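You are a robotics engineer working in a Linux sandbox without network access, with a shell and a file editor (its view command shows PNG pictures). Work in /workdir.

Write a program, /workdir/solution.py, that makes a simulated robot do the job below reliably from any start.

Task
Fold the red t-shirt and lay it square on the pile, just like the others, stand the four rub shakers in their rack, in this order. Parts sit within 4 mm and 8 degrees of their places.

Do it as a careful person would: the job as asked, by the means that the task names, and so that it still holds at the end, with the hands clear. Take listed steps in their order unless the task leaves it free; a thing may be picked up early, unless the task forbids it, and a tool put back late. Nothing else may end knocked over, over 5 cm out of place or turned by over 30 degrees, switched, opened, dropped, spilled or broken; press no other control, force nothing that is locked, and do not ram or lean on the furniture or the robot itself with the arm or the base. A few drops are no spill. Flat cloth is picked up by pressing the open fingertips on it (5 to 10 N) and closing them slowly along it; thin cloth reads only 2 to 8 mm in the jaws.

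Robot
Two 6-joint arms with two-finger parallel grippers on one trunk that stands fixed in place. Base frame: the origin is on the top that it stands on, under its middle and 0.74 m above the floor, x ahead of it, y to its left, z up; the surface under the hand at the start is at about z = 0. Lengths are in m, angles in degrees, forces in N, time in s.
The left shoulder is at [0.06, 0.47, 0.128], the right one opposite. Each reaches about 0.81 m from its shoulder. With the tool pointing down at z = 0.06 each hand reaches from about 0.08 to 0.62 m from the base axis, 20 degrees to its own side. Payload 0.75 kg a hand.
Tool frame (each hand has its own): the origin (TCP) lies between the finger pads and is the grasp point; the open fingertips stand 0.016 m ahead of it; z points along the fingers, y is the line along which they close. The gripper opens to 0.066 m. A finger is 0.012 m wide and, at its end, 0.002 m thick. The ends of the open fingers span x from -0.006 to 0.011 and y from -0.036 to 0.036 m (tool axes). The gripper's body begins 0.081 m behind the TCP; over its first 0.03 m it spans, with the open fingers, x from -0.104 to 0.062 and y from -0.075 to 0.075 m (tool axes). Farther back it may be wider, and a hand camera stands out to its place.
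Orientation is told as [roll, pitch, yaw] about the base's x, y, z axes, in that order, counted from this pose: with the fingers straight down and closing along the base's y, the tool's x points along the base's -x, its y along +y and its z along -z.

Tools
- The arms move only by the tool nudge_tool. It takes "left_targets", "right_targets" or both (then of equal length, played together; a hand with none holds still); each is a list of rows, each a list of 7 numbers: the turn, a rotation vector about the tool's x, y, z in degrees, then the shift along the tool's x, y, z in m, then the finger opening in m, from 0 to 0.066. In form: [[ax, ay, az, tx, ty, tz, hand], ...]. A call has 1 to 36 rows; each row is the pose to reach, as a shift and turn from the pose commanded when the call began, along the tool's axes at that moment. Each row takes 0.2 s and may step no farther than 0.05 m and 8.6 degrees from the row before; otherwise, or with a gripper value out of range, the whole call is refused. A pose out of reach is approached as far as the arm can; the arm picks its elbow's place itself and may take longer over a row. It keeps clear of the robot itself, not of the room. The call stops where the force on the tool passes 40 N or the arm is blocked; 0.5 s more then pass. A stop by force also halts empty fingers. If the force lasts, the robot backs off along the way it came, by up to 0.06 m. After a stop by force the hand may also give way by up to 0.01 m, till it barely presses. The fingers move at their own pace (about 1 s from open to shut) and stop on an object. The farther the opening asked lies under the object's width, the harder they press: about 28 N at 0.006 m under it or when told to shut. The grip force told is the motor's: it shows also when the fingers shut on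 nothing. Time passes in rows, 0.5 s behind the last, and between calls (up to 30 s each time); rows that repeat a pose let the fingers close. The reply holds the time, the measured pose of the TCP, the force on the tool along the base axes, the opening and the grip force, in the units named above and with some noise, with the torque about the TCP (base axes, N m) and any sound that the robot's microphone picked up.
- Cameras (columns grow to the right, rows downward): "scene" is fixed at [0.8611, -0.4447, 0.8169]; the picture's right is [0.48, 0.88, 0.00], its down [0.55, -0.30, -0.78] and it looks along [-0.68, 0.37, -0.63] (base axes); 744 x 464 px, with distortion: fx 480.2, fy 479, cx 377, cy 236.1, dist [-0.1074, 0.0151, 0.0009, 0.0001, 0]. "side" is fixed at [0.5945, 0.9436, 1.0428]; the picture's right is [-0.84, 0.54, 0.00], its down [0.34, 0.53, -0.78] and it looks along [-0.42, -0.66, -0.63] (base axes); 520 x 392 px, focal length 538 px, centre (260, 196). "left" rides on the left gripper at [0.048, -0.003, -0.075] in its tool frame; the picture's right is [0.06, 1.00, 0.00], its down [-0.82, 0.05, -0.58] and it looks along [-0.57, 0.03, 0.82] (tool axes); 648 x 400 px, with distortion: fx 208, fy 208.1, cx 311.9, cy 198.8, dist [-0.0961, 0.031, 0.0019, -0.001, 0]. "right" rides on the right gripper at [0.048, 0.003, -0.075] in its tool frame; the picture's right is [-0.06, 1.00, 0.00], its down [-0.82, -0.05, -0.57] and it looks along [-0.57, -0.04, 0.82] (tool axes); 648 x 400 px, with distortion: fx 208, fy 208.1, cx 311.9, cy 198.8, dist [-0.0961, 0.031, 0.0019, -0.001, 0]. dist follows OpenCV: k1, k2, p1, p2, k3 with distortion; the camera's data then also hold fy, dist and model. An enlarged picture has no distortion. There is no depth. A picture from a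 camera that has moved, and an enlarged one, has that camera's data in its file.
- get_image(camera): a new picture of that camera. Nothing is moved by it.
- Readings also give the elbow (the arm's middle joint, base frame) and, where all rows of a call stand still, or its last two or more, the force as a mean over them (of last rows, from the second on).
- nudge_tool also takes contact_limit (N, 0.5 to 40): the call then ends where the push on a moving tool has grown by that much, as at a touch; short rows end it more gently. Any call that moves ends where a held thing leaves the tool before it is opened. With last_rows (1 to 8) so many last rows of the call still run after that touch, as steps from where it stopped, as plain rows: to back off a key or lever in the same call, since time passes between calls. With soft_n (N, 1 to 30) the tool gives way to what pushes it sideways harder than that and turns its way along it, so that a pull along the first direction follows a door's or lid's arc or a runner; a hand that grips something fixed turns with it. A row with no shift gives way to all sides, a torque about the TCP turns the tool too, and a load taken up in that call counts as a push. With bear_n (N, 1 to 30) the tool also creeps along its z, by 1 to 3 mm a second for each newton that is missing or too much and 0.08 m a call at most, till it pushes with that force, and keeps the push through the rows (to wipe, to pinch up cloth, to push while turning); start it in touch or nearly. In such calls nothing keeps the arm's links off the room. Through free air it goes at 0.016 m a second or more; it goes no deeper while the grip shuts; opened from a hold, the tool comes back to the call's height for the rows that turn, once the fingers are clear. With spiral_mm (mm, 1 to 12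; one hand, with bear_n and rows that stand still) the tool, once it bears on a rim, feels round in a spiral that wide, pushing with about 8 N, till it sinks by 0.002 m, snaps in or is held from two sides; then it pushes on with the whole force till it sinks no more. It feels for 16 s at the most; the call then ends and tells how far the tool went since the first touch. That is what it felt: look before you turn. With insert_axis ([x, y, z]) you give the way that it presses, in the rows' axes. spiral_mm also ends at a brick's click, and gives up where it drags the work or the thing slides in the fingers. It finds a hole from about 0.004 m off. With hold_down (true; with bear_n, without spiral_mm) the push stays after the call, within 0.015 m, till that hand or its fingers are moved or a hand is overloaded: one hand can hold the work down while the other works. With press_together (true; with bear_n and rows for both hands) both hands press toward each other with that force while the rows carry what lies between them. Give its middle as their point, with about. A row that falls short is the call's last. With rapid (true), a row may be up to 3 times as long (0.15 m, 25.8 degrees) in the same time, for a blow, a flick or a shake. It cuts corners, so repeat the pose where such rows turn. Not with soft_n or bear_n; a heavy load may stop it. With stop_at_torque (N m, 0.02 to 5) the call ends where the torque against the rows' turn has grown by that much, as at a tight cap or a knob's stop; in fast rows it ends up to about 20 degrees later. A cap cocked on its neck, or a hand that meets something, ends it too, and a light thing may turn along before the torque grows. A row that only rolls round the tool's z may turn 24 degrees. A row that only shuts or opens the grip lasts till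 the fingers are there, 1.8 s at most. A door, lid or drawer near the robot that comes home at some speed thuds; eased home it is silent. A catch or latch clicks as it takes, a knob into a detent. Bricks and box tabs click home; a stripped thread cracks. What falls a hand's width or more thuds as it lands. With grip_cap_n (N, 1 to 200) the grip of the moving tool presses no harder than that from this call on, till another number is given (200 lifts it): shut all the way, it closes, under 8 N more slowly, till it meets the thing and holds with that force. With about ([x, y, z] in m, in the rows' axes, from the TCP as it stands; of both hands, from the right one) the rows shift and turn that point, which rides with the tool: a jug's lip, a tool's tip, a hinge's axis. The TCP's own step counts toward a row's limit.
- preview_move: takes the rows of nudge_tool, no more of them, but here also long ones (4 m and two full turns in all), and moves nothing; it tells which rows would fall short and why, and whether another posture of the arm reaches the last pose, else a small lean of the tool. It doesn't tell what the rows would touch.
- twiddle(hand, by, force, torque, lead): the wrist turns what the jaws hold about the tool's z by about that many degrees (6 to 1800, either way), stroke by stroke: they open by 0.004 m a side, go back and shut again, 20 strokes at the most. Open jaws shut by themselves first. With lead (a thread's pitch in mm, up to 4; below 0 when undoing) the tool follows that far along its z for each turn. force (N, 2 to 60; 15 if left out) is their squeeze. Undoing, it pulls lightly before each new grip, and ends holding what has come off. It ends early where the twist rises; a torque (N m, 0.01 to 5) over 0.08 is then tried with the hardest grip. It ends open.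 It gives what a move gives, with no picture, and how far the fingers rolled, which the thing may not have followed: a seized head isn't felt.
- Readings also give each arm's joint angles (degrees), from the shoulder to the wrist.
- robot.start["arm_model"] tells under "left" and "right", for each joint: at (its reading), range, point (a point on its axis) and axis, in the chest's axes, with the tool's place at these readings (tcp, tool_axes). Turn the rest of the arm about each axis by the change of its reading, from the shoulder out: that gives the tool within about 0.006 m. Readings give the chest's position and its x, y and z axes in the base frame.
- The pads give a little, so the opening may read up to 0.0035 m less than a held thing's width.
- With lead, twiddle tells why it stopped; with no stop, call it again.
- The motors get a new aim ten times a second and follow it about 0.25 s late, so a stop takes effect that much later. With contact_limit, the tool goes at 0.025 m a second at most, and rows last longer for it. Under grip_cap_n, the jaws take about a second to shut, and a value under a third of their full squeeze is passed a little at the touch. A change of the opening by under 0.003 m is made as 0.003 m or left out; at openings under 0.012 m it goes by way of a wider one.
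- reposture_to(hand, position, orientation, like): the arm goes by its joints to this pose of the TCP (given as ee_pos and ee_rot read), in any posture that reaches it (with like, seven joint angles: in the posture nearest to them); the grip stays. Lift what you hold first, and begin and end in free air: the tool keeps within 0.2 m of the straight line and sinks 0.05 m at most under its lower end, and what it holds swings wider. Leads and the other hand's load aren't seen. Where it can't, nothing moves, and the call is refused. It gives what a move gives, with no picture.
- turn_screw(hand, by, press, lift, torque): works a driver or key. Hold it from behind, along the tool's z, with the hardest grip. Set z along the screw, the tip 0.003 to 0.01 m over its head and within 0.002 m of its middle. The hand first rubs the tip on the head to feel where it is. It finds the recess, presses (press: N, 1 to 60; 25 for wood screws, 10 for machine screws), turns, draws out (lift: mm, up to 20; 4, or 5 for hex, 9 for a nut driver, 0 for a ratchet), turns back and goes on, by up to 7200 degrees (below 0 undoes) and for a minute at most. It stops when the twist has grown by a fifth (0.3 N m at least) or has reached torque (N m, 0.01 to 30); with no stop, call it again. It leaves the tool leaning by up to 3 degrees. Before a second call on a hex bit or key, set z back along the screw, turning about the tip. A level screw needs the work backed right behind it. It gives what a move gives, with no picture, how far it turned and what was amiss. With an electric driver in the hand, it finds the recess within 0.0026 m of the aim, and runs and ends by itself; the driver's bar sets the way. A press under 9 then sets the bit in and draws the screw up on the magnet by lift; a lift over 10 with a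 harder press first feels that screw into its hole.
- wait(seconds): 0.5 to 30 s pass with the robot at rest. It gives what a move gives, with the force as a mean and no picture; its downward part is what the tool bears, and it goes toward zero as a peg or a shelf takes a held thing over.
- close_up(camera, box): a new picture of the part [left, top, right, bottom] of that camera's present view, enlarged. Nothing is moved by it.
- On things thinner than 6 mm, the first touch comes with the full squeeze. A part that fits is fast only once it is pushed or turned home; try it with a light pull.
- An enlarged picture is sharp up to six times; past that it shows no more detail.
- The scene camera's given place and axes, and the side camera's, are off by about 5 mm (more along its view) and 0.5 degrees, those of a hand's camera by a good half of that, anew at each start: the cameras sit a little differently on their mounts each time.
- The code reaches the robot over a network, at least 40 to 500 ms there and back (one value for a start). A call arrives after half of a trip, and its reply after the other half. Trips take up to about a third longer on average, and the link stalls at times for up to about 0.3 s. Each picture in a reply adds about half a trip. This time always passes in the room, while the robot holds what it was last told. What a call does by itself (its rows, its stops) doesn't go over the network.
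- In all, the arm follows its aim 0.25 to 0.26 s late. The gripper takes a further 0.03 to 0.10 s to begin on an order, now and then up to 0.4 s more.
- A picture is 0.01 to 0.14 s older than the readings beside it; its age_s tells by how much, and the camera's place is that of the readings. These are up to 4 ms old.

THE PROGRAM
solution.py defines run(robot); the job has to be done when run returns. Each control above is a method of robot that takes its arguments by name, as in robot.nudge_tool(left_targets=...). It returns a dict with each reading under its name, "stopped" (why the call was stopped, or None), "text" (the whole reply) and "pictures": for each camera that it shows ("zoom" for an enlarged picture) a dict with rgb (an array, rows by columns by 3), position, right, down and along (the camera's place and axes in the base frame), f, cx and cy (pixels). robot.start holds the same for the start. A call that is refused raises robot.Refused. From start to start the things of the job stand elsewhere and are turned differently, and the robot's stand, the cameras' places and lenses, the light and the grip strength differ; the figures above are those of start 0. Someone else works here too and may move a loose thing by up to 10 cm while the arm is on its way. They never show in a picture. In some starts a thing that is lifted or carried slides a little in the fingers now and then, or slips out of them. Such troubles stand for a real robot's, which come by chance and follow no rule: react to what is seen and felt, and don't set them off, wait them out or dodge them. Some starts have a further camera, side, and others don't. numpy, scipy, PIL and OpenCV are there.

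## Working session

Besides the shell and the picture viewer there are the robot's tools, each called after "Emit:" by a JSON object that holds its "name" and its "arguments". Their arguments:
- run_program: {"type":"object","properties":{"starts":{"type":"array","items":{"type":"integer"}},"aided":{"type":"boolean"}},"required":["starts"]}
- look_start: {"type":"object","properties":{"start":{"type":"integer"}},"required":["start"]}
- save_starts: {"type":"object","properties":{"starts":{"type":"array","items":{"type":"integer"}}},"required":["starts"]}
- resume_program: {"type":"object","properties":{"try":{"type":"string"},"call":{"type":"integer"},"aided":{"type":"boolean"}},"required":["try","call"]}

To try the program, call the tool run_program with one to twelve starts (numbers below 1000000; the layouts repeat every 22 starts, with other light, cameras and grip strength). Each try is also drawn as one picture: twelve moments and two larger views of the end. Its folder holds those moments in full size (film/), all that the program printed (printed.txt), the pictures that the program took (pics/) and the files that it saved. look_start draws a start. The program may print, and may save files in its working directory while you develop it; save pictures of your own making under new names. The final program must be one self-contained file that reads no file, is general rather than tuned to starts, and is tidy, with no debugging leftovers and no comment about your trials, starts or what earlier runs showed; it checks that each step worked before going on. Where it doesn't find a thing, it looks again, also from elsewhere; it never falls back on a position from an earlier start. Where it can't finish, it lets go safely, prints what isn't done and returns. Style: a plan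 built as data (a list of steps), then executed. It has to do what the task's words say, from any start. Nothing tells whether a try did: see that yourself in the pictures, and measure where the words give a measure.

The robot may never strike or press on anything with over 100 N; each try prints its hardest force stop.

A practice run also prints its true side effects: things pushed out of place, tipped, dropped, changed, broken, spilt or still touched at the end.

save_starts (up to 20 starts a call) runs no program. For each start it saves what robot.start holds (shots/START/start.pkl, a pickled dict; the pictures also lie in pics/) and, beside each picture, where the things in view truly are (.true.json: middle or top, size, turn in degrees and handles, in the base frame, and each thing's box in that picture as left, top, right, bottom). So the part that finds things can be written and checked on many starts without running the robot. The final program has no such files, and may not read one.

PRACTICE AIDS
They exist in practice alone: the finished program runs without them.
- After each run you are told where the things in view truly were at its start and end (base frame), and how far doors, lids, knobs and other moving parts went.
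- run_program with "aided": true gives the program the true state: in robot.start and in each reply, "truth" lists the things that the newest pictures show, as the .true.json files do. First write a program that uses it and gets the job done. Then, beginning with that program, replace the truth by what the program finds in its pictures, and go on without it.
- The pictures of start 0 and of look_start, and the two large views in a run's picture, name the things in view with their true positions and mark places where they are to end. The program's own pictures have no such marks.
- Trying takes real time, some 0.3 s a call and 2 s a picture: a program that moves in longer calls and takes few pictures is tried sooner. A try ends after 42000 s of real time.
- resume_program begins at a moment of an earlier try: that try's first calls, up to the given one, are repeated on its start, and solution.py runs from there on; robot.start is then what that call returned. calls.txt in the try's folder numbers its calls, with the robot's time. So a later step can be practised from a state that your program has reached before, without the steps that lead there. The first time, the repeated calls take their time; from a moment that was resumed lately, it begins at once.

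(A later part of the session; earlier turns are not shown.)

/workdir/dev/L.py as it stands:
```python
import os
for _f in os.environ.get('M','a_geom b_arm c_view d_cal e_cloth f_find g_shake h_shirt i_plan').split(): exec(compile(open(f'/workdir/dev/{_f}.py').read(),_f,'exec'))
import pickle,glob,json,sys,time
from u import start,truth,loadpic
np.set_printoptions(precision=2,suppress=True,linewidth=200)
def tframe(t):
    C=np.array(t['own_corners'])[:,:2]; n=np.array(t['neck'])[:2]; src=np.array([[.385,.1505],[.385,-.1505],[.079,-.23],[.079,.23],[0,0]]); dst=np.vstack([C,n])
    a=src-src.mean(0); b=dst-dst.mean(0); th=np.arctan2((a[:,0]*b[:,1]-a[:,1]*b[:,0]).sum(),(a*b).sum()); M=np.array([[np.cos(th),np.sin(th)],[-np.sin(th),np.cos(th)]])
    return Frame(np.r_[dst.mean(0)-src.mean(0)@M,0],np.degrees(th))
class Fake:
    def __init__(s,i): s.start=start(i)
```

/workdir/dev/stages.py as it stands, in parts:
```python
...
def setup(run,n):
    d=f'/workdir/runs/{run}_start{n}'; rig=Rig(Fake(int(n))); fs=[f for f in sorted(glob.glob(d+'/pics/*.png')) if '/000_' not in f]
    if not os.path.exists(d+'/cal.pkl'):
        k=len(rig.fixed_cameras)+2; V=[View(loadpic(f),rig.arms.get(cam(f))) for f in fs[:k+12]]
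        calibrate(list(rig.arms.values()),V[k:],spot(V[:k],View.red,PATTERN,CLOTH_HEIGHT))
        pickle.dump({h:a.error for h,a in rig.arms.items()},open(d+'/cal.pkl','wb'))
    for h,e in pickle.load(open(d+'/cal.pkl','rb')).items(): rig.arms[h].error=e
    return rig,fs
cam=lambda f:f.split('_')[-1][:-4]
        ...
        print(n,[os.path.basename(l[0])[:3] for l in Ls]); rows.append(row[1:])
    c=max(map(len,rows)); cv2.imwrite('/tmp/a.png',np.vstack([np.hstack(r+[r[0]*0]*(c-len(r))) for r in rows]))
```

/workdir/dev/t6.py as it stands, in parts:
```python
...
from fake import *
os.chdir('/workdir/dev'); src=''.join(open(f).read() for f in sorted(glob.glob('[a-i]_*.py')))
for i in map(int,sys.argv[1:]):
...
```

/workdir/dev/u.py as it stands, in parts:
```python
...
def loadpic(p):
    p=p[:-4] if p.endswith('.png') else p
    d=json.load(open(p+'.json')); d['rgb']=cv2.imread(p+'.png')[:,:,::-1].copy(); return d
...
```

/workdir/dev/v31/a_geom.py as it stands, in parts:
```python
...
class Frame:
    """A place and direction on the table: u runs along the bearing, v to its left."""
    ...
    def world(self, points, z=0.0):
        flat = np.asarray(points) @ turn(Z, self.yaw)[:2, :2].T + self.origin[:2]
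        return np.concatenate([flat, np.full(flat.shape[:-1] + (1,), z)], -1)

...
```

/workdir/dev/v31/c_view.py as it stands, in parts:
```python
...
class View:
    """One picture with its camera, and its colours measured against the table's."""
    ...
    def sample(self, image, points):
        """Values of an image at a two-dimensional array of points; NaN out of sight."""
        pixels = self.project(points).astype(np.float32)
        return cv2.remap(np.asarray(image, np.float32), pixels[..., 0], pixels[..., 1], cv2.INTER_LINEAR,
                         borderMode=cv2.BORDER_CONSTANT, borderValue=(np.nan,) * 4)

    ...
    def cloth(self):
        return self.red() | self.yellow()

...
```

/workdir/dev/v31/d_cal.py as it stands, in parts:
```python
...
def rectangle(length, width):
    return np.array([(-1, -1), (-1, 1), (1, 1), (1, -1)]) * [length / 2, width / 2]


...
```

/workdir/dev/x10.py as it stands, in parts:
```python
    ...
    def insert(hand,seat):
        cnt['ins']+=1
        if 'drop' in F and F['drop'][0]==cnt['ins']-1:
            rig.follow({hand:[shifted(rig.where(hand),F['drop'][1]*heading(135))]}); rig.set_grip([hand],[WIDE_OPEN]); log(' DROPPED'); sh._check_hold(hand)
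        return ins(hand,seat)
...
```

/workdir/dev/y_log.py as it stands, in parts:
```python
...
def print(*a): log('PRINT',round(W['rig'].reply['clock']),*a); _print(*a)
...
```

View /workdir/runs/034_start108/film.png

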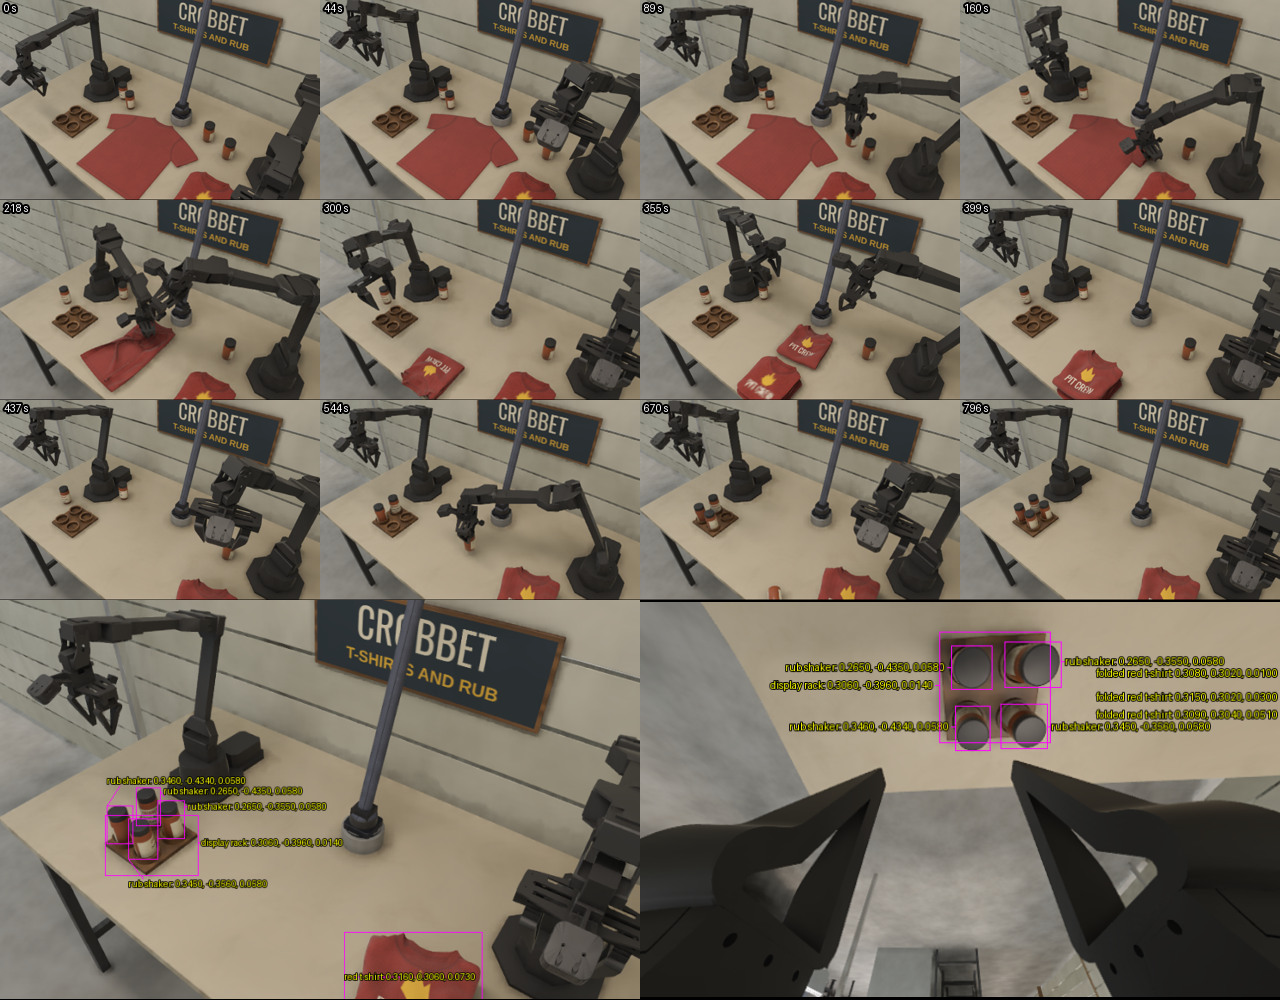

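View /workdir/runs/034_start105/film.png

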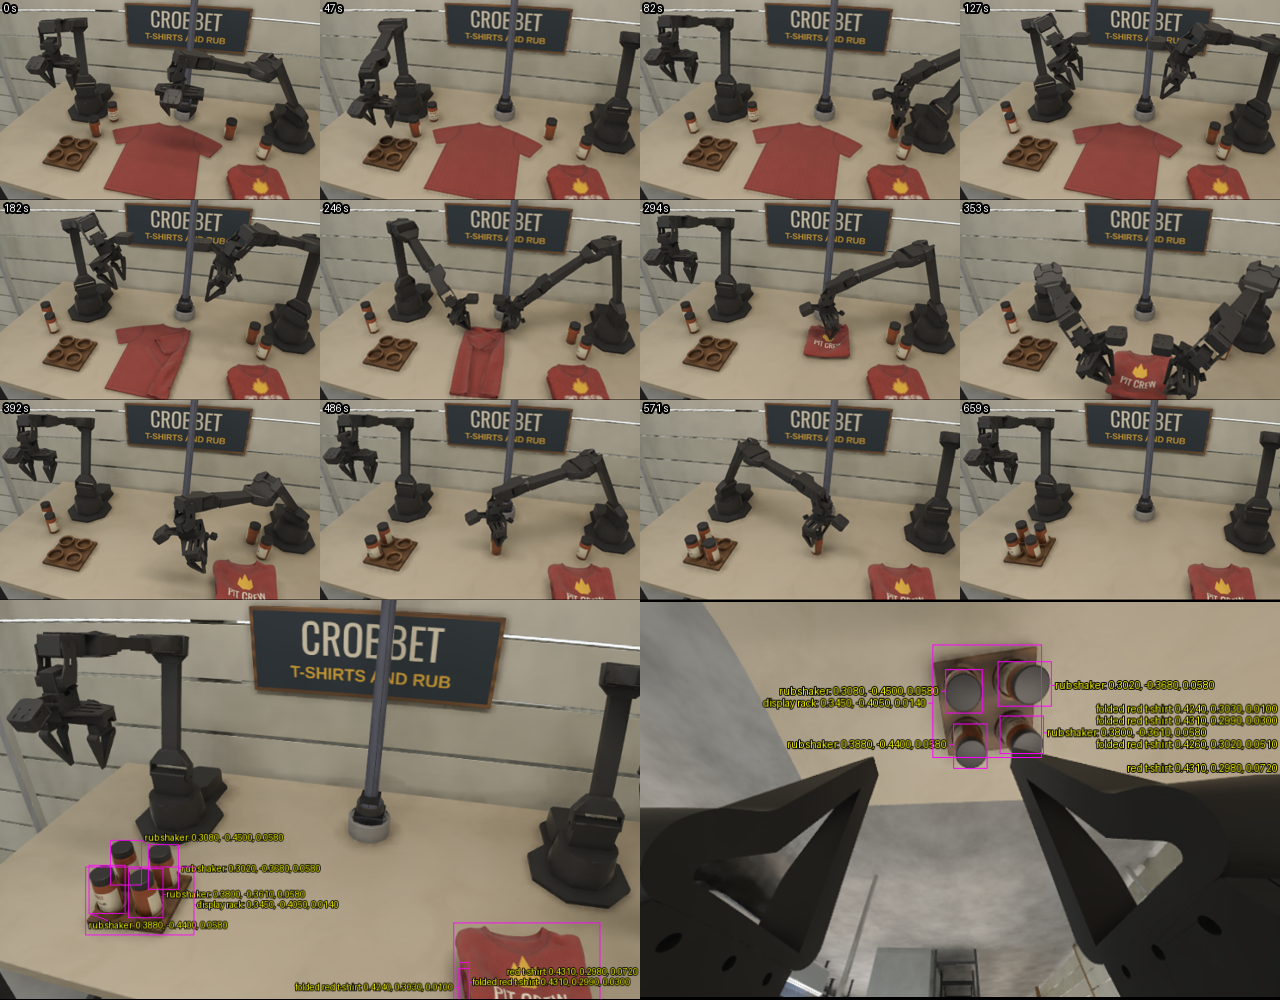

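```bash
cd /workdir/dev; python3 - <<'EOF'
import glob,os
for n in (104,106,108):
    print(n,[os.path.basename(f)[:3] for f in sorted(glob.glob(f'/workdir/runs/034_start{n}/pics/*_scene.png'))][-9:], [os.path.basename(f)[:3] for f in sorted(glob.glob(f'/workdir/runs/034_start{n}/pics/*_left.png')) if 270<int(os.path.basename(f)[:3])<345])
EOF
python3 - <<'EOF'
import glob,os,cv2,numpy as np,sys
sys.path.insert(0,'/workdir/dev'); os.chdir('/workdir/dev')
from stages import *
T=[]
for n in (104,106,108):
    f=sorted(glob.glob(f'/workdir/runs/034_start{n}/pics/*_scene.png'))[-1]; im=cv2.imread(f); cv2.putText(im,f'{n}:{os.path.basename(f)}',(3,16),0,.6,(0,255,255),1); T.append(cv2.resize(im,(744,464)))
rig,fs=setup('034','108'); F=Frame(np.array([.309,.304,0]),14)
last=max(i for i,f in enumerate(fs) if cam(f)=='scene' and int(os.path.basename(f)[:3])<380)
f=[f for f in fs[last:] if cam(f)=='left'][0]; v=View(loadpic(f),rig.arms['left']); res=.0006; r=np.arange(-.139,.139,res); g=np.stack(np.meshgrid(r,r,indexing='ij'),-1)
im=cv2.convertScaleAbs(np.nan_to_num(v.sample(v.rgb,F.world(g,.07))).astype(np.uint8)[...,::-1].copy(),alpha=1.35)
m=np.nan_to_num(v.sample(v.cloth(),F.world(g,.07)))>.5; q=g[cv2.morphologyEx(m.astype(np.uint8),cv2.MORPH_OPEN,np.ones((5,5)))>0]; print(f,(np.r_[-q.min(0),q.max(0)]*1000-[99.5,90,99.5,90]).round())
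for e,c in ((0,(0,255,0)),(.025,(255,255,0))): cv2.rectangle(im,*[(int((s*(.09+e)+.139)/res),int((s*(.0995+e)+.139)/res)) for s in(-1,1)],c,1)
o=np.zeros((464,744,3),np.uint8); o[:464,:464]=cv2.resize(im,(464,464)); T.append(o)
cv2.imwrite('/tmp/a.png',np.vstack([np.hstack(T[:2]),np.hstack(T[2:])]))
EOF
```

```text
104 ['194', '196', '213', '215', '222', '224', '229', '231', '280'] ['274', '277', '341']
106 ['210', '212', '228', '230', '236', '238', '243', '245', '393'] ['307', '310', '312', '315', '317', '322']
108 ['252', '254', '271', '273', '279', '281', '286', '288', '480'] ['278', '285', '292']
/workdir/runs/034_start108/pics/292_left.png [-14.  14.   8.   2.]
```

View /tmp/a.png

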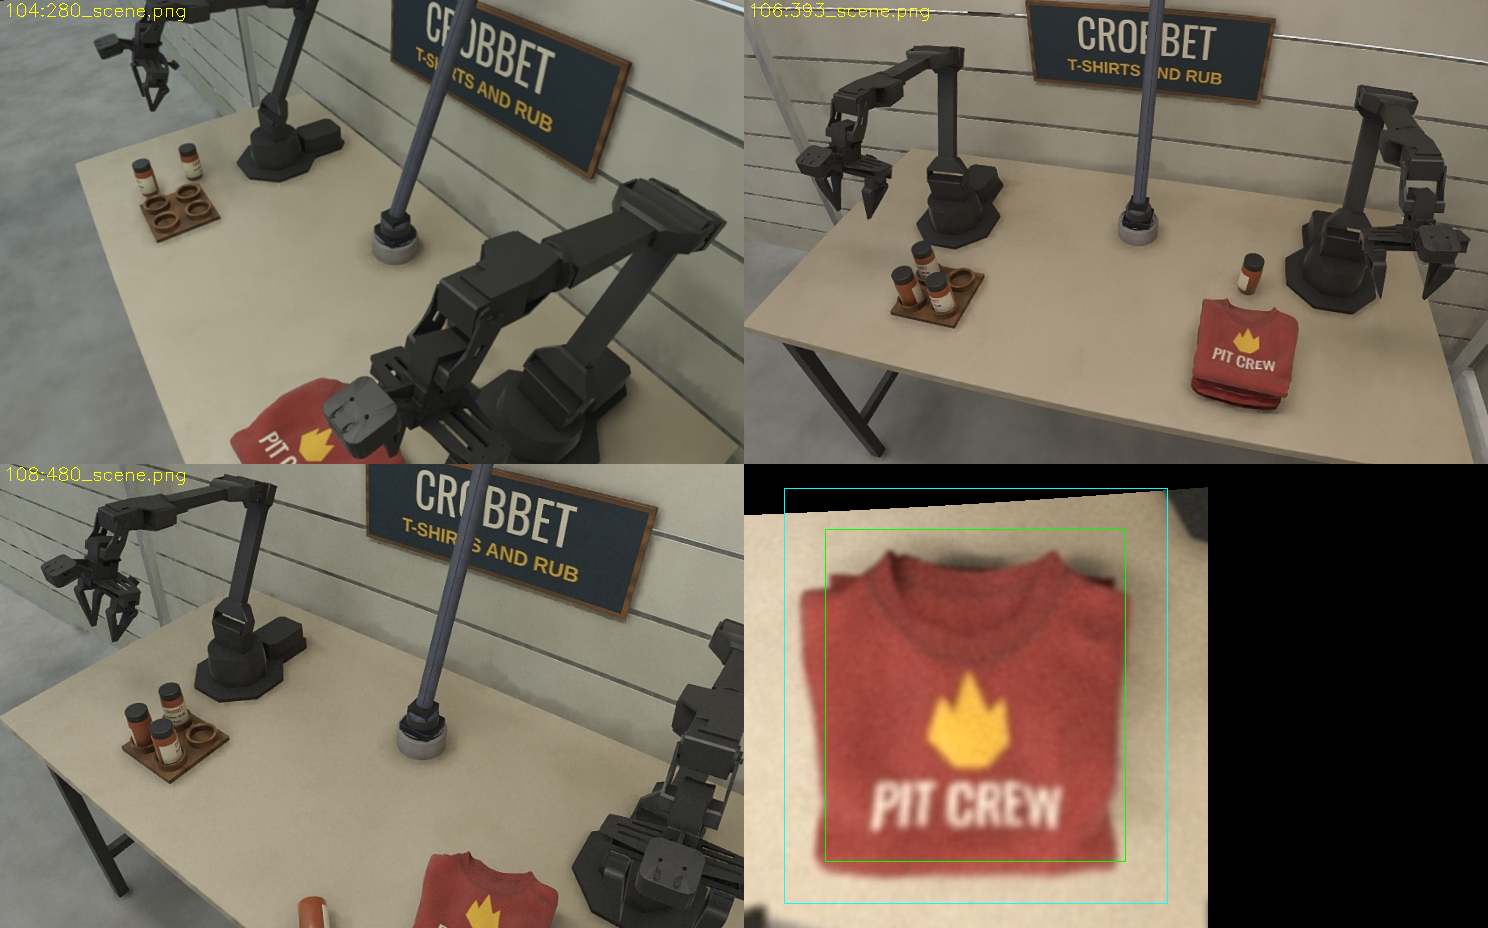

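```bash
cd /workdir; wc -l solution.py; sed -n 1,50p solution.py; echo ...; grep -n -i -E "open\(|pickle|truth|imwrite|imread|np\.(save|load)|start [0-9]|trial|earlier|debug|TODO|runs?/|/workdir" solution.py; echo ---; grep -n "print(" solution.py; python3 -m pyflakes solution.py 2>&1 | head; python3 - <<'EOF'
import ast,re
s=open('/workdir/solution.py').read(); t=ast.parse(s)
names=[n.name for n in ast.walk(t) if isinstance(n,(ast.FunctionDef,ast.ClassDef))]+[x.id for n in t.body if isinstance(n,ast.Assign) for y in n.targets for x in ast.walk(y) if isinstance(x,ast.Name)]
print('unused:',[n for n in names if len(re.findall(r'\b'+n+r'\b',s))<2])
EOF
```

```text
1772 solution.py
"""Fold the t-shirt onto the pile, then stand the four rub shakers in their rack.

Lengths are in metres and angles in degrees, except joint angles, which are in
radians. A pose is a 4x4 matrix in the base frame. A "true" pose is a reading
corrected by the arm's error model, which is fitted from pictures at the outset.
"""
from dataclasses import dataclass
from functools import partial
from itertools import product
from typing import Callable

import cv2
import numpy as np
from scipy.spatial.transform import Rotation

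X, Y, Z = np.eye(3)
HANDS = ("left", "right")
SIDE = {"left": 1, "right": -1}
FINGERS_DOWN = np.diag([-1.0, 1.0, -1.0])
FINGERTIP = 0.016          # the fingertips stand this far ahead of the TCP
WIDE_OPEN = 0.066
TRAVEL_HEIGHT = 0.17       # an empty hand clears everything on the table


class Mishap(Exception):
    """Something is not as expected; a fresh look and another try may put it right."""


# ---------------------------------------------------------------- geometry

def unit(vector):
    return np.asarray(vector, float) / (np.linalg.norm(vector) + 1e-12)


def turn(axis, degrees):
    return Rotation.from_rotvec(np.asarray(axis, float) * np.radians(degrees)).as_matrix()


def turn_between(first, second):
    """Rotation vector, in the first pose's axes, that leads to the second pose."""
    return Rotation.from_matrix(first[:3, :3].T @ second[:3, :3]).as_rotvec(degrees=True)


def heading(degrees):
    return turn(Z, degrees) @ X


def bearing(vector):
    return float(np.degrees(np.arctan2(vector[1], vector[0])))

...
1555:    def _measure_open(self, changed_side=0):
1596:        self._measure_open(side)
1630:            self._measure_open()
---
1261:                print("a shaker has slid in the fingers; taking it anew")
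1577:            print("a pinch got no hold of the cloth; looking again")
1738:            print(f"{step.name}: {mishap}")
1770:        print(f"Not done: take the hands away ({mishap})")
1772:        print(line)
python3.13: No module named pyflakes
unused: ['run']
```

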